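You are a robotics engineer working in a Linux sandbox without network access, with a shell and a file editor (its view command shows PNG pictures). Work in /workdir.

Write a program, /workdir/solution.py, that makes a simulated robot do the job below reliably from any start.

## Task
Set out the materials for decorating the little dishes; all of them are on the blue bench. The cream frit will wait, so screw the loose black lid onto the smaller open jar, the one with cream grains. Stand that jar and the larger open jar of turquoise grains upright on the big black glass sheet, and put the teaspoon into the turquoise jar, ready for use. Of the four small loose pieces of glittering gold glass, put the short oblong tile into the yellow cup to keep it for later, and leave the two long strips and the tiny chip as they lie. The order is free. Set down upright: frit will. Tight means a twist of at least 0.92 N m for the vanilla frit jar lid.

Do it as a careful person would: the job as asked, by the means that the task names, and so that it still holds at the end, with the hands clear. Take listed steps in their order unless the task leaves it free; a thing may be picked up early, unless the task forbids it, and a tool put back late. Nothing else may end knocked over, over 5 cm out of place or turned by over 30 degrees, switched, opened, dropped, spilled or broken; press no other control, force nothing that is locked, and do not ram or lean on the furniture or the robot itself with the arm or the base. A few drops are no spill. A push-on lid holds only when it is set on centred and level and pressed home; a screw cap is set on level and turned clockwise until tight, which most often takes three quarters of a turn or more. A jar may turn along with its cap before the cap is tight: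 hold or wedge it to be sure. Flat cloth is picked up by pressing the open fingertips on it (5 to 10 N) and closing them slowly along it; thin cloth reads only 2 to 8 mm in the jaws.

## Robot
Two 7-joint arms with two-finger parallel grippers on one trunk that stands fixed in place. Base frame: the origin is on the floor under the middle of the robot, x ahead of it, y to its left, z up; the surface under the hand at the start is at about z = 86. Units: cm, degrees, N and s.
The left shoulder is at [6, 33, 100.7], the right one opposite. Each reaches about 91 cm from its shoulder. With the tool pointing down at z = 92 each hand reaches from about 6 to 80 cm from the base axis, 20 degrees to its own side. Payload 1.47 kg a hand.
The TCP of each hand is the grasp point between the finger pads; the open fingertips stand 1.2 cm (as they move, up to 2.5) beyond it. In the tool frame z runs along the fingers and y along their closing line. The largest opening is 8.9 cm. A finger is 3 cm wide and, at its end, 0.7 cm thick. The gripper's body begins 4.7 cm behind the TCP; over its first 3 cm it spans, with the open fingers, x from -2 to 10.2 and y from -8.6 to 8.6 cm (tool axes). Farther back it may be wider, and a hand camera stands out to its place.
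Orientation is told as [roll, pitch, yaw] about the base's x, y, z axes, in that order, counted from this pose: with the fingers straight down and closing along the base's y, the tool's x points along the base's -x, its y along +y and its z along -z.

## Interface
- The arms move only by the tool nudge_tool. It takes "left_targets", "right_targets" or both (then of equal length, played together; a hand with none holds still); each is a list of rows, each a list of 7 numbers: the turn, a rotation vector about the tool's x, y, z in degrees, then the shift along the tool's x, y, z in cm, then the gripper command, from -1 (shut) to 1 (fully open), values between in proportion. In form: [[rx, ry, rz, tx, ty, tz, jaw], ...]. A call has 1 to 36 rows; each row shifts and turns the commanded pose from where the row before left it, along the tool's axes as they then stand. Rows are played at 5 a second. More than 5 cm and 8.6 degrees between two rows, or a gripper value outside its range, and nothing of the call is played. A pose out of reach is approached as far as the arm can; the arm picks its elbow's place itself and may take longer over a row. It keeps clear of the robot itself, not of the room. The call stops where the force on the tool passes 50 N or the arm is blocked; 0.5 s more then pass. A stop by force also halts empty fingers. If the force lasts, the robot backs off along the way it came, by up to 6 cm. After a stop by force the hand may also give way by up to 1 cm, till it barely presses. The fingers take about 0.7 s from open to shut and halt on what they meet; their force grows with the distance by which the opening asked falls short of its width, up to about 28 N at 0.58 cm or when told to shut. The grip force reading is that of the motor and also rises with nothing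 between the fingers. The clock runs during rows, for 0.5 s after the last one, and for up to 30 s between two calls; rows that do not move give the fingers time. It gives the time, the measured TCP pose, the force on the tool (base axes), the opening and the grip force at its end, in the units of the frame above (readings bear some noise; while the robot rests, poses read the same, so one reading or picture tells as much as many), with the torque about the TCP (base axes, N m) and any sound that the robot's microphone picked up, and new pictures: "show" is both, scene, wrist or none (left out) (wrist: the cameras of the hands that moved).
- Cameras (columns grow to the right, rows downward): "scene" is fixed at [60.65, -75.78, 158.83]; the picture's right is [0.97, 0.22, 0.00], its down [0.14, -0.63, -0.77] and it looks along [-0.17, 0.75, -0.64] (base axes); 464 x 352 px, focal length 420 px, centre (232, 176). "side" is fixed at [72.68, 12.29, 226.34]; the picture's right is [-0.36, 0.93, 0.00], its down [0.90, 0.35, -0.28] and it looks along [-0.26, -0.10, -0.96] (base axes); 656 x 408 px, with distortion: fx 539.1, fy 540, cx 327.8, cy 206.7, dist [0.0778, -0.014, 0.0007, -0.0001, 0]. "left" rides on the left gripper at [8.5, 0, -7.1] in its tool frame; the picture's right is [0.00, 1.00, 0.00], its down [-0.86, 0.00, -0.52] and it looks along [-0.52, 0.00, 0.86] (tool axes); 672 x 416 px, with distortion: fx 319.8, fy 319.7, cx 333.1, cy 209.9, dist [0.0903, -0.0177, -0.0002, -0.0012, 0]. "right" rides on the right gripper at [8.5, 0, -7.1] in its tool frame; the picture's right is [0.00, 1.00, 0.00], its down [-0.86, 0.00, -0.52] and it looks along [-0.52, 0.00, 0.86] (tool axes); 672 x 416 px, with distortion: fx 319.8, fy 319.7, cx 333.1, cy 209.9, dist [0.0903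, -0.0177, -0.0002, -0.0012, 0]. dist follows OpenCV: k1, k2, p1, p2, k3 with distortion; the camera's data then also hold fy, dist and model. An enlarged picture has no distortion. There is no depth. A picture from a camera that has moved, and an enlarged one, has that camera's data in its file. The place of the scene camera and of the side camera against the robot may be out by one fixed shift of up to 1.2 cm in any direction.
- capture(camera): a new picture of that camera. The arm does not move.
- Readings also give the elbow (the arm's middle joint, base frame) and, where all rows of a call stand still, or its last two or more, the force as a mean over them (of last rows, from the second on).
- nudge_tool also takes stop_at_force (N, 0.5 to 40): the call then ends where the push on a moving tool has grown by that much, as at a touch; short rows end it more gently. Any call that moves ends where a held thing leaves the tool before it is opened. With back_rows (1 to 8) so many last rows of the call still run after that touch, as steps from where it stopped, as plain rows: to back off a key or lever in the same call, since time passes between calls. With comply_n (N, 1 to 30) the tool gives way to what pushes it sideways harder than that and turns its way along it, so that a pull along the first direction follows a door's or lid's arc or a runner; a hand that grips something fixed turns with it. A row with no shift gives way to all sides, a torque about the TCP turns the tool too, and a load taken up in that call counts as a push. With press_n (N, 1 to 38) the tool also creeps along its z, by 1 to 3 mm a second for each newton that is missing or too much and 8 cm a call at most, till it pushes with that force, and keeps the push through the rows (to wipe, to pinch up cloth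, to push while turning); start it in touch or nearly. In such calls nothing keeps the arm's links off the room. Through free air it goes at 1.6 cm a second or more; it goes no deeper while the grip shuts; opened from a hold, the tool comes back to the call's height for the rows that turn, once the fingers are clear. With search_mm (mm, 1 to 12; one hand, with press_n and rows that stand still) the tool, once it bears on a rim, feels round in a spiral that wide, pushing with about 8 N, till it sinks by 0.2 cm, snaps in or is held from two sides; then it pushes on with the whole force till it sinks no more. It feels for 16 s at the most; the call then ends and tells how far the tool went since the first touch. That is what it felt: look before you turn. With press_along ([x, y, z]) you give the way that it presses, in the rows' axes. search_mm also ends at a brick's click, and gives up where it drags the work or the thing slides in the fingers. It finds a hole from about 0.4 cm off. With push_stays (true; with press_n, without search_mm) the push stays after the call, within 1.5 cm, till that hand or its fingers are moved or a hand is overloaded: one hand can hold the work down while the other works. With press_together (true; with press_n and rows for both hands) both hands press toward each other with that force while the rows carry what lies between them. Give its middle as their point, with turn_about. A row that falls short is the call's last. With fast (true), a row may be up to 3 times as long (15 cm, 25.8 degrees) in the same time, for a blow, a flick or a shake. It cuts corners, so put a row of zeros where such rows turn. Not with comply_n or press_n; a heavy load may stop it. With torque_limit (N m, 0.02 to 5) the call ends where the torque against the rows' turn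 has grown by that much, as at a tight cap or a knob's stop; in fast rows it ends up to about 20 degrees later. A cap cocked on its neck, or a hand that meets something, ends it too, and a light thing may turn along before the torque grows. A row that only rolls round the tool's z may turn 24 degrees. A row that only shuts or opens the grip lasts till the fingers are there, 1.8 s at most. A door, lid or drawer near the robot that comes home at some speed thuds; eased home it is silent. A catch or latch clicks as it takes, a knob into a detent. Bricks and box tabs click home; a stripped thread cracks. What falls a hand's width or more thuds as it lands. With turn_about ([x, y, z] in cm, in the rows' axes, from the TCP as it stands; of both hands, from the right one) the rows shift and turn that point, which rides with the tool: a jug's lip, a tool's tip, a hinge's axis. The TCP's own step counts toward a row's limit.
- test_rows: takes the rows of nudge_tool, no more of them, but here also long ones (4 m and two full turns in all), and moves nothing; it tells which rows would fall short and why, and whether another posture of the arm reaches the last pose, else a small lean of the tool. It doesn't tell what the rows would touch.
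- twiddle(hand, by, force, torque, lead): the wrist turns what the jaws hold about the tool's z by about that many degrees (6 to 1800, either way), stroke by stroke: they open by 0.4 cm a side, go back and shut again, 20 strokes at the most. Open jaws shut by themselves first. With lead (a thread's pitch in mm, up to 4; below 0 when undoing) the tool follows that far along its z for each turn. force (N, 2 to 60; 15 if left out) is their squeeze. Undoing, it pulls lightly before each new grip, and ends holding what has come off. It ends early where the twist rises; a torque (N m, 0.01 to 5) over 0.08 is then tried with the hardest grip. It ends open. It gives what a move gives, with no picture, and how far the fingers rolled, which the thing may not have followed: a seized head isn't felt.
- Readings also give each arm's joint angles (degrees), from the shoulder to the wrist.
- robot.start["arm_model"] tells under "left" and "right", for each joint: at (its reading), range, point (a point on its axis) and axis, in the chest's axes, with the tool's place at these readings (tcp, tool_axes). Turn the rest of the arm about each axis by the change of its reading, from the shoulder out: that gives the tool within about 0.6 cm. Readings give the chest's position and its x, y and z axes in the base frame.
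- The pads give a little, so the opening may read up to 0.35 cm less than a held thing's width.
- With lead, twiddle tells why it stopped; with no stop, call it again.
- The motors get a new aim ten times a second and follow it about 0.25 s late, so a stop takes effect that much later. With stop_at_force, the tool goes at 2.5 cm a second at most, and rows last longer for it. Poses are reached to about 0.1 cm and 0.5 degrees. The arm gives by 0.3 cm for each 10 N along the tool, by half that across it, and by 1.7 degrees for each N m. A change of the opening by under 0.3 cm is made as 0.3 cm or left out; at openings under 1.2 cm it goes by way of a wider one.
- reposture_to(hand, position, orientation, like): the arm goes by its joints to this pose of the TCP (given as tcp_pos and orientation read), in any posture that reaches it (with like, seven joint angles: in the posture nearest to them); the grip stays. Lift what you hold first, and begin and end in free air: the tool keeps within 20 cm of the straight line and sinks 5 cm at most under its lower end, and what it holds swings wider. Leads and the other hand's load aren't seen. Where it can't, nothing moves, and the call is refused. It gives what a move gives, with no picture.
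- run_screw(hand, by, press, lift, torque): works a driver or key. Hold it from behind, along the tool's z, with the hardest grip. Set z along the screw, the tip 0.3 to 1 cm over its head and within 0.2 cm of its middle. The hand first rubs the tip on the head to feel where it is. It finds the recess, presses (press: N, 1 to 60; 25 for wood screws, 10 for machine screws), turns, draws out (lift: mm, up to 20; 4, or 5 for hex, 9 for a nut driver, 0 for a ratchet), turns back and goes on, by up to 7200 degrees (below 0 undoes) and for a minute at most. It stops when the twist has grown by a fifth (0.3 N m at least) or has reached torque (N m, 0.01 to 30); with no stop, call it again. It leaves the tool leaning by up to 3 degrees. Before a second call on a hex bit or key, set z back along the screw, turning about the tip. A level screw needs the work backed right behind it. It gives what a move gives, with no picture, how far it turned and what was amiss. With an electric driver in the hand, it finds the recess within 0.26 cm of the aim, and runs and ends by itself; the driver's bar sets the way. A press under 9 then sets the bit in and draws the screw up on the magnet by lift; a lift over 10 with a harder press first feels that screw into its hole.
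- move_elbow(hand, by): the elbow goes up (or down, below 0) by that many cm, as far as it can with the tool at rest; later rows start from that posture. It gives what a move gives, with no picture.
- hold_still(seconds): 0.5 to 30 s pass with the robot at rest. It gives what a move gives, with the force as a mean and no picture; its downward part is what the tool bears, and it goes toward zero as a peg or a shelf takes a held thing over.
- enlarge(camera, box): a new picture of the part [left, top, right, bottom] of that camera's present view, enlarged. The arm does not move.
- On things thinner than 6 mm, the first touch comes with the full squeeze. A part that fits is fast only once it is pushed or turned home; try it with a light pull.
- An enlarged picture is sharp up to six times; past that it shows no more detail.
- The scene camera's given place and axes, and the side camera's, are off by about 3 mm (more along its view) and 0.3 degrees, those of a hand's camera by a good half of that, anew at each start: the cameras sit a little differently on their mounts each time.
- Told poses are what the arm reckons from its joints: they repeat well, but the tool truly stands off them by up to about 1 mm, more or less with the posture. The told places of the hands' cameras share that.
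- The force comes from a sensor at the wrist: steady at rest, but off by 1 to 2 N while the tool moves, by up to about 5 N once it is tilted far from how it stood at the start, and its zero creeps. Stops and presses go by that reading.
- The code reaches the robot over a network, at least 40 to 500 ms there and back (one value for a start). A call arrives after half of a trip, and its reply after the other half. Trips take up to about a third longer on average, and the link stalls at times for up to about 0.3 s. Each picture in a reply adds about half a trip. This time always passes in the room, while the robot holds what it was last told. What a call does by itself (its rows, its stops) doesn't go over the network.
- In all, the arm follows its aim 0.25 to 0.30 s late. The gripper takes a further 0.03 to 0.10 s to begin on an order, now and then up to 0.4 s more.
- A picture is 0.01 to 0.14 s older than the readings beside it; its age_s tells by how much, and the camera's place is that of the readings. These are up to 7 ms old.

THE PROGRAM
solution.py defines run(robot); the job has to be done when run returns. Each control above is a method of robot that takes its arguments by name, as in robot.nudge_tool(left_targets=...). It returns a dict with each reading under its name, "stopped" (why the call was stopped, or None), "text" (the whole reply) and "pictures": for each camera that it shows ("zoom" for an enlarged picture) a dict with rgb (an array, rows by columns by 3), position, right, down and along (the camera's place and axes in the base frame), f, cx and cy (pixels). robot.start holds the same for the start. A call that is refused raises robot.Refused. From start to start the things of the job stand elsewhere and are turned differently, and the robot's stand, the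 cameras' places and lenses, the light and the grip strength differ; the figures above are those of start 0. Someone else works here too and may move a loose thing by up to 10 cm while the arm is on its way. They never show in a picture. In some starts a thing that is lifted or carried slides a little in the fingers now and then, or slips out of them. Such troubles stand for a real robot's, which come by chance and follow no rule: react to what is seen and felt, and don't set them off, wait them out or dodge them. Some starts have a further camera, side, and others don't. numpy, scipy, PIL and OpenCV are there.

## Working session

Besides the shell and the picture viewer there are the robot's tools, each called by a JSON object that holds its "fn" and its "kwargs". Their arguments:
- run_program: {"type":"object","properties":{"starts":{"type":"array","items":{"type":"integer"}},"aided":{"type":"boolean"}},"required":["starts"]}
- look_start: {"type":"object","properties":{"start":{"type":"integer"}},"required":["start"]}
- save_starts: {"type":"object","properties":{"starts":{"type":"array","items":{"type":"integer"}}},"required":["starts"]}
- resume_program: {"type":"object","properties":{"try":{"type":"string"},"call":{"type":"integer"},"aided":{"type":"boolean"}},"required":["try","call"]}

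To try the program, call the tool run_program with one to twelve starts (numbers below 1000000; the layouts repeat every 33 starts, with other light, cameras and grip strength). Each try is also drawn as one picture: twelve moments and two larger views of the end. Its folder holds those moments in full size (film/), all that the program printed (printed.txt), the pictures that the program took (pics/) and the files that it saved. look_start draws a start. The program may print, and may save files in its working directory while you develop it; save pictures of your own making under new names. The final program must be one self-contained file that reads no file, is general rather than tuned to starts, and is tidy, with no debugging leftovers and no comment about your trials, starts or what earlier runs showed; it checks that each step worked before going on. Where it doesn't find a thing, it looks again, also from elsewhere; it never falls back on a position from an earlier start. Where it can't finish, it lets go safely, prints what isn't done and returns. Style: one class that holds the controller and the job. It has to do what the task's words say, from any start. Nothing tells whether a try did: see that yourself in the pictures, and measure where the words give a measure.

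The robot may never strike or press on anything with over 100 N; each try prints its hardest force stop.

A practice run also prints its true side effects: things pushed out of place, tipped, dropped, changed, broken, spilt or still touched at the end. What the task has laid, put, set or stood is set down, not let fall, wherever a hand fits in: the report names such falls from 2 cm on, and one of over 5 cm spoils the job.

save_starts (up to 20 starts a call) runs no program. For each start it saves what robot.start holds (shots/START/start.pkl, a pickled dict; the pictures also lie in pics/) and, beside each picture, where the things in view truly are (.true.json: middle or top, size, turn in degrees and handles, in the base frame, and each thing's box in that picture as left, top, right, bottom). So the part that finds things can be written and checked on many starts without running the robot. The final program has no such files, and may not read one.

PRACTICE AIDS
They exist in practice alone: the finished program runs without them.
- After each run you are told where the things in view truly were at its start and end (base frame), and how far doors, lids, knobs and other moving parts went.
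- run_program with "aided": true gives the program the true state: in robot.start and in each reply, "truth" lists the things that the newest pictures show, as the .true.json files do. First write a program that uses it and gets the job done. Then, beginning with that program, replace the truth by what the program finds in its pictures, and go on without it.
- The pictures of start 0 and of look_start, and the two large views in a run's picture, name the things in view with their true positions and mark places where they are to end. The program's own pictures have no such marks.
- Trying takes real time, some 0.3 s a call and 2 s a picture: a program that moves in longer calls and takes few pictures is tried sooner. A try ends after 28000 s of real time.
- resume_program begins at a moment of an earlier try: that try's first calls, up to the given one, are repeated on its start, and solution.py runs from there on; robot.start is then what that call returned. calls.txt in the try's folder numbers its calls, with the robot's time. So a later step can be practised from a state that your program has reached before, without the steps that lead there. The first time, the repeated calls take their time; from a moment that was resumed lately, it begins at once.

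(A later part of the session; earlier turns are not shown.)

```bash
cd /workdir && wc -l src/*.py && cat src/a_head.py src/b_motion.py
```

```text
  191 src/a_head.py
  259 src/b_motion.py
  287 src/c_vision.py
  455 src/d_job.py
 1192 total
"""Set out the frit jars, the teaspoon and the gold tile for decorating the dishes."""
import contextlib
import functools
import itertools

import cv2
import numpy as np
from scipy.ndimage import gaussian_filter1d
from scipy.optimize import minimize
from scipy.spatial.transform import Rotation

UP = np.array([0.0, 0.0, 1.0])
FINGERS_DOWN = np.diag([-1.0, 1.0, -1.0])
SIDE = {"left": 1, "right": -1}
SHOULDER = np.array([6.0, 33.0, 100.7])
OPEN = 8.87
WRIST_RANGE = 160.0
BENCH = 86.0
GLASS = 0.3
WORK_AREA = (22.0, 82.0, -72.0, 76.0)
TIGHT, AIMED_TWIST = 0.92, 1.15
SWERVES = (0, 4, -4, 8, -8, 12, -12, 16, -16)

# Stances of the left hand (x, y, z, heading), mirrored for the right; the last one is out of the other's way.
VIEWPOINTS = [(35, 12, 127, 180), (45, 18, 122, -90), (58, 14, 113, 0), (36, 62, 120, 135)]

# The right hand holds the jar from the side; it changes into and out of that posture at a place in free air.
HOLDING_POSTURE = [46, 13, -30, 141, 104, 81, -151]
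HOLDING_LEAN, HOLDING_HEIGHT = 85.0, 5.4
FREE_AIR = (40, -15, 114)

# Sizes in cm. "circle" is the radius and height of the edge or collar ring that marks the thing,
# "grip" the height of the TCP over its foot and the width that the fingers meet there.
ROUND = {
    "cup": dict(radius=3.4, height=5.5, circle=(3.38, 5.5)),
    "lid": dict(radius=3.35, height=1.6, circle=(3.28, 1.6), grip=(2.2, 6.7)),
    "turquoise": dict(radius=4.0, height=11.0, circle=(3.41, 9.25), ring=1, grip=(11.4, 6.6)),
    "vanilla": dict(radius=3.7, height=9.0, circle=(3.12, 7.2), ring=-1),
    "closed": dict(radius=3.7, height=9.4, circle=(3.28, 9.4), grip=(9.7, 6.7)),
}
THREAD_PITCH = 0.4
TILE_LENGTH, TILE_WIDTH = 2.8, 1.8
SPOON_LENGTH, SPOON_WIDTH = 14.0, 0.8
SPOON_OUTLINE = ([-7.0, -6.7, -5.5, -3.0, 0.0, 2.0, 2.5, 3.3, 4.5, 5.8, 6.6, 7.0],
                 [0.1, 0.42, 0.46, 0.36, 0.22, 0.22, 0.7, 1.25, 1.45, 1.2, 0.7, 0.2])


def unit(heading):
    """Level unit vector toward a heading in degrees."""
    return np.array([np.cos(np.radians(heading)), np.sin(np.radians(heading)), 0.0])


def at(place, z):
    return np.array([place[0], place[1], z], float)


def apart(a, b):
    """Level distance between two places."""
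    return float(np.hypot(a[0] - b[0], a[1] - b[1]))


def wrap(angle):
    return (angle + 180.0) % 360.0 - 180.0


def aim(heading, lean=0.0):
    """Tool axes with the camera toward heading and the fingers leaning to the camera's side."""
    return Rotation.from_euler("yz", [lean, heading + 180.0], degrees=True).as_matrix() @ FINGERS_DOWN


def outward(hand, place):
    """The heading from a hand's shoulder to a place: the middle of the wrist's range there."""
    return np.degrees(np.arctan2(place[1] - SHOULDER[1] * SIDE[hand], place[0] - SHOULDER[0]))


def stance(hand, position, heading, lean=0.0):
    """A pose as x, y, z, heading and lean, the heading counted so that the wrist can turn from one to another."""
    middle = outward(hand, position)
    return np.array([*position, middle + wrap(heading - middle), lean], float)


def stretch(hand, place):
    """Level distance from a hand's shoulder to a place."""
    return apart(place, SHOULDER * [1, SIDE[hand], 1])


def upright_reach(z):
    """How far from its shoulder an upright hand gets at a height."""
    return np.sqrt(63.8 ** 2 - (z + 24.7 - SHOULDER[2]) ** 2) + 7.6


def in_reach(hand, pose, most=99.0):
    """The stance itself or, where an upright hand cannot get to it, the nearest one toward the shoulder."""
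    beyond = max(stretch(hand, pose) - min(upright_reach(pose[2]), most), 0)
    return pose - np.array([*beyond * unit(outward(hand, pose)), 0, 0])


def between(start, end, step, turn=7.5):
    """Stances from after start up to end, at most step cm and turn degrees apart."""
    change = abs(end - start)
    count = int(np.ceil(max(np.linalg.norm(change[:3]) / step, change[3:].sum() / turn, 1)))
    return list(np.linspace(start, end, count + 1)[1:])


def raised(pose, by):
    return pose + np.array([0, 0, by, 0, 0])


def astride(hand, thing, reach=0.0, turn=0.0, lean=0.0):
    """The stance with the fingertips on the bench on both sides of a flat thing, that far along it from its middle."""
    heading = thing["heading"] + turn
    toe = aim(heading, lean) @ [-1.5 * np.sign(lean), 0, tip_reach(2.5)]
    return stance(hand, at(thing["place"], BENCH) + reach * unit(thing["heading"]) - toe, heading, lean)


def wrist_allows(hand, pose):
    return abs(pose[3] - outward(hand, pose)) <= WRIST_RANGE


def tip_reach(width):
    """How far the fingertips stand beyond the TCP at an opening."""
    return float(np.interp(width, [0, 2.5, 3.5, 5, 6.7, 7.4, OPEN], [2.45, 2.47, 2.42, 2.27, 1.91, 1.7, 1.18]))


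def hand_boxes(width):
    """The hand as boxes (x0, x1, y0, y1, z0, z1) in the tool frame: the fingers first, then the rest."""
    half, tip = width / 2, tip_reach(width)
    finger = [(-1.5, 1.5, half, half + 0.75, tip - 2.0, tip),
              (-1.5, 1.5, half, half + 1.5, tip - 5.0, tip - 2.0),
              (-1.0, 1.0, half, half / 2 + 6.4, -7.7, tip - 5.0)]
    mirrored = [(a, b, -d, -c, e, f) for a, b, c, d, e, f in finger]
    return finger + mirrored + [(-2.2, 2.2, -5.2, 5.2, -8.0, -4.7), (-3.8, 3.8, -5.2, 5.2, -15.0, -8.0),
                                (7.0, 10.7, -1.4, 1.4, -9.3, -5.6), (3.8, 7.0, -0.6, 0.6, -12.0, -8.0),
                                (-5.5, -3.8, -2.0, 2.0, -12.0, -8.0), (-4.3, 4.3, -4.3, 4.3, -29.0, -15.0)]


def box_points(box, spacing=1.6):
    axes = [np.linspace(lo, hi, int(np.ceil((hi - lo) / spacing)) + 1) for lo, hi in zip(box[::2], box[1::2])]
    return np.array(list(itertools.product(*axes)))


@functools.lru_cache
def hand_points(width):
    return np.vstack([box_points(box) for box in hand_boxes(width)])


def project(view, points):
    """Pixel columns and rows of points in the base frame; far outside the picture where there are none."""
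    rel = np.asarray(points, np.float32) - np.float32(view["position"])
    depth = rel @ np.float32(view["along"])
    scale = 1 / np.maximum(depth, 0.5)
    x, y = rel @ np.float32(view["right"]) * scale, rel @ np.float32(view["down"]) * scale
    unseen = (depth < 0.5) | (x * x + y * y > 3.0)
    k1, k2, p1, p2, k3 = (float(k) for k in view.get("dist", np.zeros(5)))
    r2 = np.minimum(x * x + y * y, 3.0)
    gain = 1 + r2 * (k1 + r2 * (k2 + r2 * k3))
    u = view["cx"] + view["f"] * (x * gain + 2 * p1 * x * y + p2 * (r2 + 2 * x * x))
    v = view["cy"] + view.get("fy", view["f"]) * (y * gain + 2 * p2 * x * y + p1 * (r2 + 2 * y * y))
    return np.where(unseen, -99, u).astype(np.float32), np.where(unseen, -99, v).astype(np.float32)


def sample(view, image, points):
    """Values of an image of this view at a two-dimensional array of points; zero outside it."""
    return cv2.remap(np.asarray(image, np.float32), *project(view, points), cv2.INTER_LINEAR)


def level_grid(area, step, z):
    """Points of a level plane, rows along x and columns along y."""
    xs, ys = np.meshgrid(np.arange(area[0], area[1], step), np.arange(area[2], area[3], step), indexing="ij")
    return np.dstack([xs, ys, np.full_like(xs, z)]).astype(np.float32)


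def around(place, reach):
    return (place[0] - reach, place[0] + reach, place[1] - reach, place[1] + reach)


def offsets(reach, step):
    """The x and y of a square kernel's cells."""
    line = np.arange(-round(reach / step), round(reach / step) + 1) * step
    return np.meshgrid(line, line, indexing="ij")


def mean_under(image, kernel):
    kernel = np.asarray(kernel, np.float32)
    return cv2.filter2D(image, -1, kernel / kernel.sum(), borderType=cv2.BORDER_CONSTANT)


def ramp(value, low, high):
    return np.clip((value - low) / (high - low), 0.0, 1.0)


class FritSetter:
    """Drives both arms, finds the things with the hand cameras and does the job step by step.

    A step that goes wrong raises RuntimeError; the hands are then freed and the step is tried again.
    """

    def __init__(self, robot):
        self.robot = robot
        self.reading = robot.start
        self.aimed = {hand: self.pose(hand) for hand in SIDE}
        self.opening = dict.fromkeys(SIDE, OPEN)
        self.held = dict.fromkeys(SIDE)
        self.usual_posture = {hand: list(robot.start[hand + "_joint angles"]) for hand in SIDE}
        self.bench_colour = {}
        self.camera_error = {}
        self.things = {}
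        self.sheet = None
        self.loose = {"tile", "cup", "turquoise", "spoon", "lid", "vanilla"}
        self.awkward = []
        self.twist = 0.0
        self.done = set()

    # ---------------------------------------------------------------- moving

    def pose(self, hand):
        turn = Rotation.from_euler("xyz", self.reading[hand + "_orientation"], degrees=True)
        return np.array(self.reading[hand + "_tcp_pos"], float), turn.as_matrix() @ FINGERS_DOWN

    def width(self, hand):
        return self.reading[hand + "_gripper_width"]

    def wrench(self, hand):
        return np.array([self.reading[hand + "_wrist_force"], self.reading[hand + "_moment"]], float)

    def now(self, hand):
        """The stance that the hand was last sent to."""
        position, axes = self.aimed[hand]
        heading = np.degrees(np.arctan2(axes[1, 1], axes[0, 1])) + 90
        wrist = outward(hand, position) + SIDE[hand] * self.reading[hand + "_joint angles"][6]
        lean = np.degrees(np.arctan2(axes[:, 2] @ unit(heading), -axes[2, 2]))
        return np.array([*position, wrist + wrap(heading - wrist), lean])

    def play(self, hand, stances, **stops):
        """Go through the stances, one a row. Gives True if a touch or the twist stopped the hand."""
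        for first in range(0, len(stances), 36):
            rows = []
            for pose in stances[first:first + 36]:
                position, axes = self.aimed[hand]
                self.aimed[hand] = (pose[:3], aim(*pose[3:]))
                turn = Rotation.from_matrix(axes.T @ self.aimed[hand][1]).as_rotvec(degrees=True)
                row = [*turn, *(axes.T @ (pose[:3] - position)), 2 * self.opening[hand] / OPEN - 1]
                rows.append([round(float(value), 5) for value in row])
            self.reading = self.robot.nudge_tool(**{hand + "_targets": rows}, **stops)
            if self.reading["stopped"]:
                self.aimed = {side: self.pose(side) for side in SIDE}
            elif "out of reach" in self.reading["text"]:
                self.reading = self.robot.hold_still(seconds=0.5)
                self.aimed[hand] = self.pose(hand)
            self.check_hold(hand)
            if self.reading["stopped"]:
                return True
        return False

    def move(self, hand, *corners, step=3.5, **stops):
        """Go straight from corner to corner, with a short rest at each; nothing may stop the hand."""
        corners = [self.now(hand), *corners]
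        stances = [pose for start, end in zip(corners, corners[1:]) if abs(end - start).max() > 0.01
                   for pose in between(start, end, step) + [end]]
        if self.play(hand, stances, **stops):
            raise RuntimeError(f"the {hand} hand was stopped: {self.reading['stopped']}")
        position, axes = self.pose(hand)
        turn = Rotation.from_matrix(axes.T @ aim(*corners[-1][3:])).magnitude()
        if np.linalg.norm(position - corners[-1][:3]) > 1.0 or np.degrees(turn) > 4:
            self.aimed[hand] = (position, axes)
            raise RuntimeError(f"the {hand} hand fell short of its aim")

    def rest(self, hand, rows=2):
        self.play(hand, [self.now(hand)] * rows)

    def set_jaws(self, hand, opening):
        if opening != self.opening[hand]:
            self.opening[hand] = opening
            self.rest(hand)

    def touch_down(self, hand, depth, force=3.0, step=0.15):
        """Sink until something is met, and give the height of the TCP there; None if nothing is."""
        start = self.now(hand)
        met = self.play(hand, between(start, raised(start, -depth), step), stop_at_force=force)
        return self.pose(hand)[0][2] if met else None

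    def reposture(self, hand, pose, like):
        angles = Rotation.from_matrix(aim(*pose[3:]) @ FINGERS_DOWN).as_euler("xyz", degrees=True)
        self.reading = self.robot.reposture_to(hand=hand, position=pose[:3].tolist(), orientation=angles.tolist(), like=like)
        self.aimed[hand] = self.pose(hand)

    def lift_elbow(self, hand):
        """Raise an elbow that has swung aside: reaching out from there would wind up the shoulder."""
        if abs(self.reading[hand + "_joint angles"][2]) > 30:
            self.reading = self.robot.move_elbow(hand=hand, by=20)
            self.check_hold(hand)

    def unwind(self, hand):
        """Where the shoulder has wound up toward the end of its range, turn it back, high over the bench."""
        pose, joints = self.now(hand), self.reading[hand + "_joint angles"]
        if max(abs(joints[0]), abs(joints[2])) > 110:
            high = in_reach(hand, raised(pose, max(BENCH + 32 - pose[2], 0)), 45.0)
            self.fly(hand, high)
            with contextlib.suppress(self.robot.Refused):
                self.reposture(hand, high, [*self.usual_posture[hand][:6], joints[6]])
            self.check_hold(hand)
            self.fly(hand, pose)

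    def obstacles(self, ignored):
        """Upright cylinders (x, y, radius, top) around the things that have been seen."""
        cylinders = []
        for name, thing in self.things.items():
            if name in ignored:
                continue
            if name == "spoon":
                cylinders += [(*(thing["place"] + along * unit(thing["heading"])[:2]), 1.6, BENCH + 1.4)
                              for along in np.linspace(-5.6, 5.6, 6)]
            elif name == "turquoise" and "spoon" not in self.things:
                cylinders.append((*thing["place"], 5.0, BENCH + 16.5))
            elif name in ROUND:
                cylinders.append((*thing["place"], ROUND[name]["radius"], BENCH + GLASS + ROUND[name]["height"]))
        return cylinders

    def room(self, hand, stances, opening=None, ignored=()):
        """The least gap that the hand and its load leave to the things at these stances."""
        points = hand_points(round(self.width(hand) if opening is None else opening, 1))
        if self.held[hand]:
            points = np.vstack([points, self.held[hand]["points"]])
            ignored = (*ignored, self.held[hand]["name"])
        points = np.vstack([pose[:3] + points @ aim(*pose[3:]).T for pose in stances])
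        return min((np.maximum(np.hypot(points[:, 0] - x, points[:, 1] - y) - radius, points[:, 2] - top).min()
                    for x, y, radius, top in self.obstacles(ignored)), default=99.0)

    def roomiest(self, hand, choices, opening=None, ignored=(), liked=None):
        """Of several lists of stances, the one that leaves room and whose heading is nearest to the liked one."""
        if not choices:
            raise RuntimeError(f"the {hand} wrist cannot turn that far")
        liked = self.now(hand)[3] if liked is None else liked
        return max(choices, key=lambda stances: min(self.room(hand, stances, opening, ignored), 2.0)
                   - 0.002 * abs(stances[0][3] - liked))

    def need_room(self, hand, pose, name):
        if self.room(hand, [pose], ignored=(name,)) < 0.2:
            raise RuntimeError(f"there is no room for the {hand} hand at the {name}")

    def fly(self, hand, end, swerves=(0,), **pace):
        """Rise as far as needed to pass the things, cross over to a stance and sink to it."""
        start = self.now(hand)
        if stretch(hand, end) > stretch(hand, start) + 5:
            self.lift_elbow(hand)
        lowest = max(min(start[2], end[2]), 0 if self.held[hand] or apart(start, end) < 6 else BENCH + 16)
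        aside = np.array([start[1] - end[1], end[0] - start[0], 0, 0, 0]) / max(apart(start, end), 1)
        for level, swerve, share in itertools.product(lowest + np.arange(0, 24, 1.5), swerves, (0.5, 0.25, 0.75)):
            first, last = (in_reach(hand, raised(pose, level - pose[2])) if level > pose[2] else pose for pose in (start, end))
            corners = [first, first + share * (last - first) + swerve * aside, last] if swerve else [first, last]
            if (not swerve and share != 0.5) or (swerve and not 32 < corners[1][0] < 64):
                continue
            way = [pose for a, b in zip(corners, corners[1:]) for pose in between(a, b, 2.0, 15)]
            if self.room(hand, way) > min(1.2, self.room(hand, [first, last]) - 0.1) > 0.3:
                return self.move(hand, *corners, end, **pace)
        raise RuntimeError(f"there is no clear way for the {hand} hand")

    def skim(self, hand, name, gap):
        """Carry the load low toward a thing while the way is clear, and stop that far from it."""
        start, place = self.now(hand), self.things[name]["place"]
        way = between(start, np.array([*place, *start[2:]]), 1.0)
        clear = list(itertools.takewhile(lambda pose: apart(pose, place) > gap and self.room(hand, [pose]) > 2.5
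                                         and wrist_allows(hand, pose), way))
        if clear:
            self.lift_elbow(hand)
            self.move(hand, clear[-1], step=1.0)

    def to_viewpoint(self, hand, viewpoint):
        x, y, z, heading = viewpoint
        self.fly(hand, stance(hand, (x, y * SIDE[hand], z), heading * SIDE[hand]))
        if not self.held[hand]:
            self.unwind(hand)

    def take_turn(self, hand):
        """Get the other hand out of this one's way."""
        self.to_viewpoint("left" if hand == "right" else "right", VIEWPOINTS[-1])

    # ---------------------------------------------------------------- holding

    def gripping(self, hand):
        return self.reading[hand + "_grasp_force"] > 2.5

    def grasp(self, hand, name, width, points, opening=0.0):
        """Close the fingers on a thing of this width; points outline it in the tool frame."""
        self.set_jaws(hand, opening)
        self.rest(hand, 1)
        if abs(self.width(hand) - width) > 0.45 or not self.gripping(hand):
            self.set_jaws(hand, min(max(self.width(hand), width) + 0.6, OPEN))
            self.things.pop(name, None)
            raise RuntimeError(f"the fingers missed the {name}")
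        self.held[hand] = dict(name=name, width=self.width(hand), points=np.array(points), home=self.now(hand))

    def pinch(self, hand, name, pose, width, length, opening=0.0):
        """Set the fingertips down at a flat thing, close them on it and lift it a little."""
        self.need_room(hand, pose, name)
        self.move(hand, raised(pose, 6.0), raised(pose, 1.6), step=1.2)
        self.rest(hand, 3)
        if (self.touch_down(hand, 2.4) or 99) > pose[2] + 0.75:
            raise RuntimeError(f"the fingers did not get down beside the {name}")
        thing, (position, axes) = self.things[name], self.pose(hand)
        outline = at(thing["place"], BENCH + 0.8) + np.linspace(-0.5, 0.5, 8)[:, None] * length * unit(thing["heading"])
        self.grasp(hand, name, width, (outline - position) @ axes, opening)
        self.move(hand, raised(self.now(hand), 1.8), step=0.6)

    def check_hold(self, hand):
        held = self.held[hand]
        if held and (self.width(hand) < held["width"] - 0.4 or not self.gripping(hand)):
            self.held[hand] = None
            self.things.pop(held["name"], None)
            raise RuntimeError(f"the {held['name']} slipped out of the fingers")

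    def release(self, hand, play=1.2):
        self.held[hand] = None
        self.set_jaws(hand, min(self.width(hand) + play, OPEN))

    def put_back(self, hand):
        """Set what the hand holds down where it was taken from."""
        home = self.held[hand]["home"]
        height = max(self.now(hand)[2] - home[2], 1.8)
        self.fly(hand, raised(home, height), step=2.0)
        self.touch_down(hand, height + 1.0, step=0.3)
        self.release(hand, 0.6)

    def free_hands(self):
        """After a setback: set down what is held and draw both hands up clear of everything."""
        for hand in SIDE:
            for action in (self.put_back, self.withdraw):
                try:
                    if action == self.withdraw or self.held[hand]:
                        action(hand)
                except (RuntimeError, self.robot.Refused) as trouble:
                    print(f"While freeing the {hand} hand: {trouble}")
                    self.aimed[hand] = self.pose(hand)

    def withdraw(self, hand):
        """Let go, lift the hand clear and bring it back to pointing down."""
        if self.held[hand]:
            self.touch_down(hand, self.now(hand)[2] - BENCH, step=0.3)
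        if self.gripping(hand):
            self.release(hand)
        start = self.now(hand)
        if start[4] > 70:
            self.take_turn(hand)
            self.set_jaws(hand, OPEN)
            back = start - np.array([*5 * unit(start[3]), 0, 0]) * (start[2] < BENCH + 12)
            self.move(hand, back, raised(back, BENCH + 24 - back[2]), stance(hand, FREE_AIR, 90, HOLDING_LEAN), step=2.5)
            self.reposture(hand, stance(hand, (36, -24, BENCH + 34), 130), self.usual_posture[hand])
        elif start[2] < BENCH + 21:
            self.move(hand, raised(start, 2.0), in_reach(hand, raised(start, max(BENCH + 21 - start[2], 2.0))), step=2.5)
```

```bash
cd /workdir && cat src/d_job.py
```

```text
    # ---------------------------------------------------------------- finding

    def look(self, hand):
        return self.develop(hand, self.robot.capture(camera=hand)["pictures"][hand])

    def note(self, views, reach=None):
        """Update the places of the loose things that these views show well; give the names of those."""
        seen = set()
        for name in sorted(self.loose - {held["name"] for held in self.held.values() if held}):
            area = WORK_AREA
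            if reach is not None:
                if name not in self.things or name == "tile" or apart(self.things[name]["place"], reach) > 26:
                    continue
                area = around(self.things[name]["place"], 11)
            least = 0.66 if name == "spoon" else 0.55
            sightings = [found for view in views if (found := self.find(view, name, area)) and found["score"] > least]
            if sightings:
                self.things[name] = max(sightings, key=lambda found: found["score"])
                seen.add(name)
        return seen

    def surveys(self, hand, first=0):
        """Look over the bench from one viewpoint after another, giving each view and what it showed."""
        for viewpoint in np.roll(VIEWPOINTS, -first, axis=0):
            self.to_viewpoint(hand, viewpoint)
            view = self.look(hand)
            yield view, self.note([view])

    def search(self, hand, name, first=0):
        if not any(name in seen for _, seen in self.surveys(hand, first)):
            raise RuntimeError(f"the {name} is nowhere to be seen")
        return self.things[name]

    def sight(self, hand, name, heading, height, stand_off):
        """Look at a thing from close above the place where it was; give where it is, or None if it has gone."""
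        place = self.things[name]["place"]
        pose = stance(hand, at(place, BENCH + height) - stand_off * unit(heading), heading)
        while self.room(hand, [pose]) < 1.0:
            pose = raised(pose, 1.0)
        self.fly(hand, in_reach(hand, pose))
        if stretch(hand, pose) > 48:
            self.unwind(hand)
        view = self.look(hand)
        self.note([view], reach=place)
        found = self.find(view, name, around(place, 12))
        if found is None or found["score"] < (0.8 if name == "tile" else 0.5):
            self.things.pop(name)
            return None
        self.things[name] = found
        return dict(found, view=view, axes=self.pose(hand)[1][:2, :2]) if apart(found["place"], place) < 1.2 else None

    def locate(self, hand, name, heading_for, height, twice=False, stand_off=0.0):
        """Hover at a thing until a picture confirms its place, ending at the heading that heading_for(thing) gives.

        Looking twice, from opposite sides, also measures the error of the hand's camera.
        """
        for attempt in range(6):
            thing = self.things.get(name) or self.search(hand, name, attempt)
            heading = heading_for(thing)
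            first = None
            if twice:
                turn = wrap(heading - outward(hand, thing["place"]))
                opposite = heading - np.copysign(min(180, abs(turn) + WRIST_RANGE), turn)
                first = self.sight(hand, name, opposite, height, stand_off)
                if first is None:
                    continue
                heading = heading_for(first) if "heading" in first else heading
            found = self.sight(hand, name, heading, height, stand_off)
            if found is None or ("heading" in found and abs(wrap(heading_for(found) - heading)) > 8):
                continue
            if first:
                change = found["axes"] - first["axes"]
                if abs(np.linalg.det(change)) < 2:
                    continue
                error = np.linalg.solve(change, found["place"] - first["place"])
                self.camera_error[hand] = self.camera_error.get(hand, 0) + error
                found["shift"] = found["axes"] @ error
                self.things[name]["place"] = found["place"] = found["place"] - found["shift"]
            return found
        raise RuntimeError(f"the place of the {name} could not be confirmed")

    def upright_choices(self, hand, positions):
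        """For each heading that the wrist allows at all these positions, the stances with the fingers down."""
        headings = outward(hand, positions[0]) + np.arange(-150, 151, 10)
        choices = [[np.array([*position, heading, 0.0]) for position in positions] for heading in headings]
        return [poses for poses in choices if all(wrist_allows(hand, pose) for pose in poses)]

    def free_spots(self, hand, name, ground, radius):
        """Places in reach on the bare sheet or bench where a thing of this radius can stand, each with its margin."""
        views = []
        for view, _ in self.surveys(hand):
            views.append(view)
            places, reach = self.bare_ground(views, ground)
            margin = reach - radius
            for x, y, size, top in self.obstacles((name,)):
                gap = np.hypot(*(places - [x, y]).T) - size - radius
                margin = np.minimum(margin, gap - (3.5 if top > BENCH + 8 else 0.5))
            spots = [(place, gap) for place, gap in zip(places, margin)
                     if gap > 0.8 and stretch(hand, place) < upright_reach(BENCH + 14)]
            if spots:
                return spots
        return []

    def bench_spot(self, hand, name, radius, suits):
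        """The free place in the near part of the bench that is closest to a thing and suits."""
        start = self.things[name]["place"]
        places = [place for place, _ in self.free_spots(hand, name, "bench", radius)[::7] if 30 < place[0] < 52]
        spot = next(filter(suits, sorted(places, key=lambda place: apart(place, start))), None)
        if spot is None:
            raise RuntimeError(f"no better place for the {name} was found")
        return spot

    # ---------------------------------------------------------------- the job

    def roomiest_grip(self, hand, name, grips):
        """Of these grips (reach, turn, lean) on a flat thing, the stance of the one that has most room."""
        choices = [[astride(hand, self.things[name], *grip)] for grip in grips]
        choices = [poses for poses in choices if wrist_allows(hand, poses[0])] or choices
        return self.roomiest(hand, choices, ignored=(name,), liked=outward(hand, choices[0][0]) + 60 * SIDE[hand])[0]

    def make_room(self, hand, name, wanted, grips, width, length):
        """Take a flat thing by one of these grips and lay it down where the wanted stance has room."""
        start = self.things[name]["place"]
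        spot = self.bench_spot(hand, name, length / 2, lambda place: self.room(
            hand, [wanted + [*(place - start), 0, 0, 0]], ignored=(name,)) > 2.0)
        self.set_jaws(hand, width + 1.2)
        thing = self.locate(hand, name, lambda _: self.roomiest_grip(hand, name, grips)[3], 14.0)
        self.pinch(hand, name, self.roomiest_grip(hand, name, grips), width, length, max(width - 0.8, 0))
        self.fly(hand, self.now(hand) + [*(spot - thing["place"]), 0, 0, 0], SWERVES, step=1.0)
        self.touch_down(hand, 3.0)
        self.release(hand, 0.6)
        self.things[name]["place"] = spot

    def tile_is_kept(self, hand):
        cup = self.locate(hand, "cup", lambda _: self.now(hand)[3], 16.0, stand_off=4.0)
        if self.shows_tile_in(cup):
            self.loose.discard("tile")
            self.things.pop("tile", None)
        return "tile" not in self.loose

    def take_tile(self, hand):
        """Pick up the tile by its long sides; give how far along it the fingers stand from its middle."""
        lengthwise, crosswise = [(0, 0), (0, 180)], [(0, 90), (0, -90)]
        for _ in range(2):
            self.set_jaws(hand, TILE_WIDTH + 0.55)
            tile = self.locate(hand, "tile", lambda _: self.roomiest_grip(hand, "tile", lengthwise)[3], 11.0, twice=True)
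            pose = self.roomiest_grip(hand, "tile", lengthwise)
            along = self.clear_of_gold(tile, pose[3], self.width(hand))
            pose[:3] += along * unit(pose[3])
            if self.room(hand, [pose], ignored=("tile",)) > 0.3:
                self.pinch(hand, "tile", pose, TILE_WIDTH, TILE_LENGTH, TILE_WIDTH - 0.3)
                return along
            self.make_room(hand, "tile", pose, crosswise, TILE_LENGTH, TILE_LENGTH)
        raise RuntimeError("there is no room at the tile")

    def keep_tile(self, hand="left"):
        """Put the gold tile into the yellow cup."""
        self.take_turn(hand)
        self.set_jaws(hand, TILE_WIDTH + 0.55)
        if not {"tile", "cup"} <= self.things.keys() and self.tile_is_kept(hand):
            return

        def over_cup(cup):
            return self.roomiest(hand, self.upright_choices(hand, [at(cup["place"], BENCH + 4.0)]), ignored=("cup",))[0][3]

        along = self.take_tile(hand)
        self.skim(hand, "cup", 11.0)
        # If the tile has to be set down again, it goes here, away from the other pieces.
        self.held[hand]["home"][:2] = self.now(hand)[:2]
        cup = self.locate(hand, "cup", over_cup, 9.5, stand_off=4.0)
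        heading = self.now(hand)[3]
        pose = stance(hand, at(cup["place"], BENCH + 4.1) + 0.2 * along * unit(heading), heading)
        self.need_room(hand, pose, "cup")
        self.move(hand, raised(pose, 4.9), step=1.5)
        if self.touch_down(hand, 4.9, force=2.0, step=0.4):
            if self.now(hand)[2] > pose[2] + 0.4:
                raise RuntimeError("the tile did not get down into the cup")
            self.move(hand, raised(self.now(hand), 0.3))
        self.release(hand, 0.4)
        self.things.pop("tile")
        self.move(hand, raised(self.now(hand), 1.0), step=0.5)
        self.set_jaws(hand, 1.3)
        self.withdraw(hand)
        if not self.tile_is_kept(hand):
            raise RuntimeError("the tile is not seen in the cup")

    def take_round(self, hand, name, spot=None, liked=None, twice=False):
        """Take a lid or a jar from above, at a heading that also suits the spot where it is to go."""
        shape = ROUND[name]
        height, width = shape["grip"]
        opening = min(width + 1.8, OPEN)

        def heading_for(thing):
            positions = [at(place, BENCH + height) for place in (thing["place"], spot) if place is not None]
            return self.roomiest(hand, self.upright_choices(hand, positions), opening, (name,), liked)[0][3]

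        self.set_jaws(hand, opening)
        thing = self.locate(hand, name, heading_for, shape["circle"][1] + 10, twice or hand not in self.camera_error)
        pose = stance(hand, at(thing["place"], self.foot_height(name) + height), self.now(hand)[3])
        self.need_room(hand, pose, name)
        self.move(hand, raised(pose, 2.6), step=1.0)
        self.move(hand, pose, step=0.4, stop_at_force=4.0)
        outline = [shape["radius"] * unit(angle) + z * UP for angle in range(0, 360, 20)
                   for z in np.linspace(height - shape["height"], height, 4)]
        self.grasp(hand, name, width, outline)
        position, axes = self.pose(hand)
        return (at(thing["place"], position[2]) - position) @ axes[:, 0]

    def carry(self, hand, name, spot):
        """Take a jar, carry it low around whatever is in the way, and set it down upright."""
        self.take_round(hand, name, spot)
        lifted = raised(self.now(hand), 1.8)
        self.move(hand, lifted, step=0.6)
        self.fly(hand, np.array([*spot, *lifted[2:]]), SWERVES, step=0.6, stop_at_force=6.0)
        if self.touch_down(hand, 2.6, force=4.0) is None:
            raise RuntimeError(f"the {name} jar did not come to stand")
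        self.things[name]["place"] = self.pose(hand)[0][:2]
        self.release(hand, 1.8)

    def stands_on_sheet(self, name):
        return name in self.things and self.on_sheet(self.things[name]["place"], ROUND[name]["radius"] - 0.3)

    def stand_jar(self, name, hands):
        """Stand a jar on the bare black sheet with the first hand that finds a place, and see that it is there."""
        for hand in hands:
            self.take_turn(hand)
            if self.stands_on_sheet(name):
                break
            self.set_jaws(hand, OPEN)
            if spots := self.free_spots(hand, name, "sheet", ROUND[name]["radius"]):
                nearest_on_own_side = min(spots, key=lambda spot: spot[0] @ [1, -0.5 * SIDE[hand]] - 4 * min(spot[1], 1.7))
                self.carry(hand, name, nearest_on_own_side[0])
                break
        self.locate(hand, name, lambda _: self.now(hand)[3], ROUND[name]["circle"][1] + 10)
        if not self.stands_on_sheet(name):
            raise RuntimeError(f"the {name} jar does not stand on the sheet")

    def stand_turquoise(self):
        self.stand_jar("turquoise", ("right", "left"))

    def stand_vanilla(self):
        self.stand_jar("closed", ("left", "right"))

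    def take_spoon(self, hand):
        """Pick up the spoon near the end of its handle, the hand leaning back from the bowl."""
        for _ in range(2):
            self.set_jaws(hand, SPOON_WIDTH + 2.0)
            spoon = self.locate(hand, "spoon", lambda spoon: spoon["heading"], 14.0, twice=hand not in self.camera_error)
            pose = astride(hand, spoon, -3.6, 0, 30)
            if self.room(hand, [pose, raised(pose, 6.0)], ignored=("spoon",)) > 0.3:
                return self.pinch(hand, "spoon", pose, SPOON_WIDTH, SPOON_LENGTH)
            grips = list(itertools.product((-2.0, 0.0, -4.0, -5.5), (0, 180), (0, 25, -25)))
            self.make_room(hand, "spoon", pose, grips, SPOON_WIDTH, SPOON_LENGTH)
        raise RuntimeError("there is no room at the spoon")

    def spoon_is_in_jar(self, hand, heading):
        """Look into the turquoise jar from one side after another until the spoon's handle is seen."""
        self.set_jaws(hand, OPEN)
        for turn in (0, 40, -40, 110, 180, -110):
            if self.shows_handle_in(self.locate(hand, "turquoise", lambda _: heading + turn, 24.0)):
                self.loose.discard("spoon")
                break
        return "spoon" not in self.loose

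    def put_spoon(self, hand="right"):
        """Take the spoon by its handle, tip it bowl down and stand it in the turquoise jar."""
        self.take_turn(hand)
        if "spoon" not in self.things and not any("spoon" in seen for _, seen in self.surveys(hand)):
            if self.spoon_is_in_jar(hand, 0.0):
                return
        self.take_spoon(hand)
        spoon = self.held[hand]
        self.skim(hand, "turquoise", 14.0)

        def dipped(jar, heading, height):
            return stance(hand, at(jar["place"], BENCH + height) - aim(heading, -50) @ spoon["points"][-1], heading, -50)

        def beside_jar(jar):
            choices = [[dipped(jar, outward(hand, jar["place"]) + turn, 2.0)] for turn in (-130, -110, -90, 90, 110, 130)]
            return self.roomiest(hand, choices, ignored=("turquoise",))[0][3]

        jar = self.locate(hand, "turquoise", beside_jar, 19.5)
        if not self.stands_on_sheet("turquoise"):
            self.done.discard(self.stand_turquoise)
            raise RuntimeError("the turquoise jar is no longer on the sheet")
        heading = self.now(hand)[3]
        self.need_room(hand, dipped(jar, heading, 2.0), "turquoise")
        self.fly(hand, dipped(jar, heading, 13.0), step=2.5)
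        self.move(hand, dipped(jar, heading, 8.0), step=0.5, stop_at_force=2.0)
        # With its bowl this deep in the jar, the spoon may turn or slide in the fingers.
        self.held[hand] = None
        self.touch_down(hand, 3.0, force=2.0, step=0.5) or self.touch_down(hand, 4.6, force=2.0, step=0.2)
        if self.width(hand) > SPOON_WIDTH - 0.3 and self.now(hand)[2] > dipped(jar, heading, 4.5)[2]:
            self.held[hand] = spoon
            raise RuntimeError("the spoon did not get down into the jar")
        self.set_jaws(hand, SPOON_WIDTH + 0.8)
        self.things.pop("spoon")
        pose = self.now(hand)
        self.move(hand, pose - np.array([*8 * aim(*pose[3:])[:, 2], 0, 0]), step=1.0)
        self.withdraw(hand)
        if not self.spoon_is_in_jar(hand, heading):
            raise RuntimeError("the spoon is not seen in the jar")

    def start_lid(self, hand="left"):
        """Set the lid on the jar of cream grains and run it down its thread."""
        self.take_turn(hand)
        jar = self.things.get("vanilla") or self.search(hand, "vanilla")
        off_centre = self.take_round(hand, "lid", liked=outward(hand, jar["place"]) + 150, twice=True)
        self.move(hand, raised(self.now(hand), 1.5), step=0.6)
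        self.skim(hand, "vanilla", 12.0)
        jar = self.locate(hand, "vanilla", lambda jar: outward(hand, jar["place"]) + 150, 12.7, stand_off=5.0)
        heading = self.now(hand)[3]
        seated = stance(hand, at(jar["place"], self.foot_height("vanilla") + 10.2) - off_centre * unit(heading), heading)
        self.need_room(hand, seated, "vanilla")
        idle = self.seat_lid(hand, seated)
        start = raised(self.now(hand), -0.1)
        centre = start[:3] + off_centre * unit(heading)
        turns = [np.array([*(centre - off_centre * unit(heading - turn) - UP * THREAD_PITCH * turn / 450), heading - turn, 0])
                 for turn in np.arange(0, 263, 7.5)]
        clear = list(itertools.takewhile(lambda pose: self.room(hand, [pose], ignored=("vanilla",)) > 0.5, turns))
        self.play(hand, clear, torque_limit=0.3)
        self.move(hand, raised(self.now(hand), 0.8), step=0.2)
        self.rest(hand, 4)
        if idle[0, 2] - self.wrench(hand)[0, 2] < 0.9:
            raise RuntimeError("the lid does not bear the jar when it is lifted")
        self.loose = self.loose - {"lid", "vanilla"} | {"closed"}
        self.things.pop("lid")
        self.things["closed"] = self.things.pop("vanilla")
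        self.held[hand].update(name="closed", home=raised(self.now(hand), -0.8))
        self.touch_down(hand, 1.5, step=0.1)
        self.release(hand)

    def seat_lid(self, hand, seated):
        """Lower the lid over the neck, and give the wrench that the hand felt while the lid hung free.

        Where the lid rides on the rim, it is lifted and shifted toward the side that bears.
        """
        self.move(hand, raised(seated, 2.5), raised(seated, 1.5), step=1.0)
        for shift in np.linspace(0.14, 0.07, 12):
            self.rest(hand, 3)
            if abs(self.width(hand) - self.held[hand]["width"]) > 0.025:
                raise RuntimeError("the lid slid in the fingers")
            idle = self.wrench(hand)
            height = self.touch_down(hand, 2.2, step=0.1)
            if height is None:
                raise RuntimeError("the lid met no jar")
            if height < seated[2] + 0.5:
                return idle
            self.play(hand, [raised(self.now(hand), -0.2)] * 3)
            force, moment = self.wrench(hand) - idle
            if force[2] > 1.5:
                toward = np.array([-moment[1], moment[0]])
                seated[:2] = self.pose(hand)[0][:2] + shift * toward / max(np.linalg.norm(toward), 0.02)
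                self.move(hand, raised(self.now(hand), 0.5), raised(seated, self.now(hand)[2] + 0.5 - seated[2]), step=0.5)
        raise RuntimeError("the lid would not go over the neck")

    def holding_stances(self, place):
        """The stances in which the right hand comes from the side to hold a jar; None if it cannot do so there."""
        if any(apart(place, other) < 8 for other in self.awkward):
            return None
        choices = [[stance("right", at(place, BENCH + HOLDING_HEIGHT) - back * unit(heading), heading, HOLDING_LEAN)
                    for back in (5.0, 0.0)] for heading in (90, 100, 80, 110, 70) if heading > 70 or place[0] > 38]
        return next((poses for poses in choices if self.room("right", poses, OPEN, ("closed",)) > 1.2), None)

    def hold_jar(self, hand, back, around_jar):
        self.take_turn(hand)
        self.set_jaws(hand, OPEN)
        self.reposture(hand, stance(hand, FREE_AIR, 90, HOLDING_LEAN), HOLDING_POSTURE)
        self.move(hand, raised(back, BENCH + 24 - back[2]), step=2.5)
        self.move(hand, back, around_jar, step=0.5, stop_at_force=5.0)
        self.set_jaws(hand, 0.0)
        self.rest(hand, 1)
        if abs(self.width(hand) - 2 * ROUND["closed"]["radius"]) > 0.45:
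            raise RuntimeError("the holding hand missed the jar")

    def tighten_lid(self, hand="left", holder="right"):
        """Hold the jar with one hand and turn the lid tight with the other."""
        if self.twist >= AIMED_TWIST:
            return
        self.take_turn(hand)
        jar = self.locate(hand, "closed", lambda _: self.now(hand)[3], 19.4)
        if self.holding_stances(jar["place"]) is None:
            self.carry(hand, "closed", self.bench_spot(hand, "closed", ROUND["closed"]["radius"], lambda place: (
                abs(place[1]) < 20 and self.holding_stances(place + [1, 0]) is not None)))
            jar = self.locate(hand, "closed", lambda _: self.now(hand)[3], 19.4)
        stances = self.holding_stances(jar["place"])
        if stances is None:
            raise RuntimeError("there is no room to hold the jar")
        self.awkward.append(jar["place"])
        self.hold_jar(holder, *stances)
        heading = min(stances[1][3] + 25, outward(hand, jar["place"]) + WRIST_RANGE)
        self.set_jaws(hand, 7.9)
        self.fly(hand, stance(hand, at(jar["place"], BENCH + 19.4), heading))
        lid = self.fit_circle(self.look(hand), "closed", at(jar["place"], self.foot_height("closed") + 9.4), least=0.35)
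        if lid is None:
            raise RuntimeError("the lid is not seen on the held jar")
        self.things["closed"]["place"] = lid["place"]
        pose = stance(hand, at(lid["place"], self.foot_height("closed") + ROUND["closed"]["grip"][0]), heading)
        self.move(hand, raised(pose, 2.6), step=1.0)
        self.move(hand, pose, step=0.5, stop_at_force=4.0)
        self.awkward.pop()
        self.twist_tight(hand, pose, heading - stances[1][3] + 35)
        self.withdraw(hand)
        self.withdraw(holder)
        if self.twist < TIGHT + 0.05:
            raise RuntimeError(f"the lid took a twist of only {self.twist:.2f} N m")

    def twist_tight(self, hand, pose, stroke):
        """Turn the lid clockwise, stroke by stroke and ever less at a time, noting the greatest twist that it takes."""
        for _ in range(8):
            self.move(hand, pose, step=0.5)
            idle = self.wrench(hand)[1, 2]
            self.set_jaws(hand, 0.0)
            if abs(self.width(hand) - ROUND["closed"]["grip"][1]) > 0.45:
                raise RuntimeError("the fingers missed the lid")
            turned, stalls = 0.0, 0
            while turned < stroke and self.twist < AIMED_TWIST and stalls < 6:
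                turned += np.clip((AIMED_TWIST + 0.05 - self.twist) / 0.065, 2.5, 15.0)
                end = pose - np.array([0, 0, 0, min(turned, stroke), 0])
                if self.play(hand, between(self.now(hand), end, 1.0, 3.0) + [end]):
                    raise RuntimeError("the hand was stopped while turning the lid")
                twist = self.wrench(hand)[1, 2] - idle
                stalls = stalls + 1 if 0.6 < twist < self.twist + 0.02 else 0
                self.twist = max(self.twist, twist)
            self.release(hand)
            if self.twist >= AIMED_TWIST:
                return

    def run(self):
        steps = [(self.keep_tile, None, "the tile is not in the cup"),
                 (self.stand_turquoise, None, "the turquoise jar is not on the sheet"),
                 (self.put_spoon, self.stand_turquoise, "the spoon is not in the turquoise jar"),
                 (self.start_lid, None, "the lid is not on its jar"),
                 (self.tighten_lid, self.start_lid, "the lid is not tight"),
                 (self.stand_vanilla, self.tighten_lid, "the cream jar is not on the sheet")]
        self.note([self.develop(hand, self.robot.start["pictures"][hand]) for hand in SIDE])
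        for _ in range(3):
            for step, needed, _ in steps:
                for _ in range(3):
                    if step in self.done or (needed and needed not in self.done):
                        break
                    try:
                        step()
                        self.done.add(step)
                    except (RuntimeError, self.robot.Refused) as trouble:
                        print(f"Setback in {step.__name__}: {trouble}")
                        self.free_hands()
        self.free_hands()
        undone = [words for step, _, words in steps if step not in self.done]
        print("Not done: " + "; ".join(undone) + "." if undone else "The job is done.")


def run(robot):
    FritSetter(robot).run()
```

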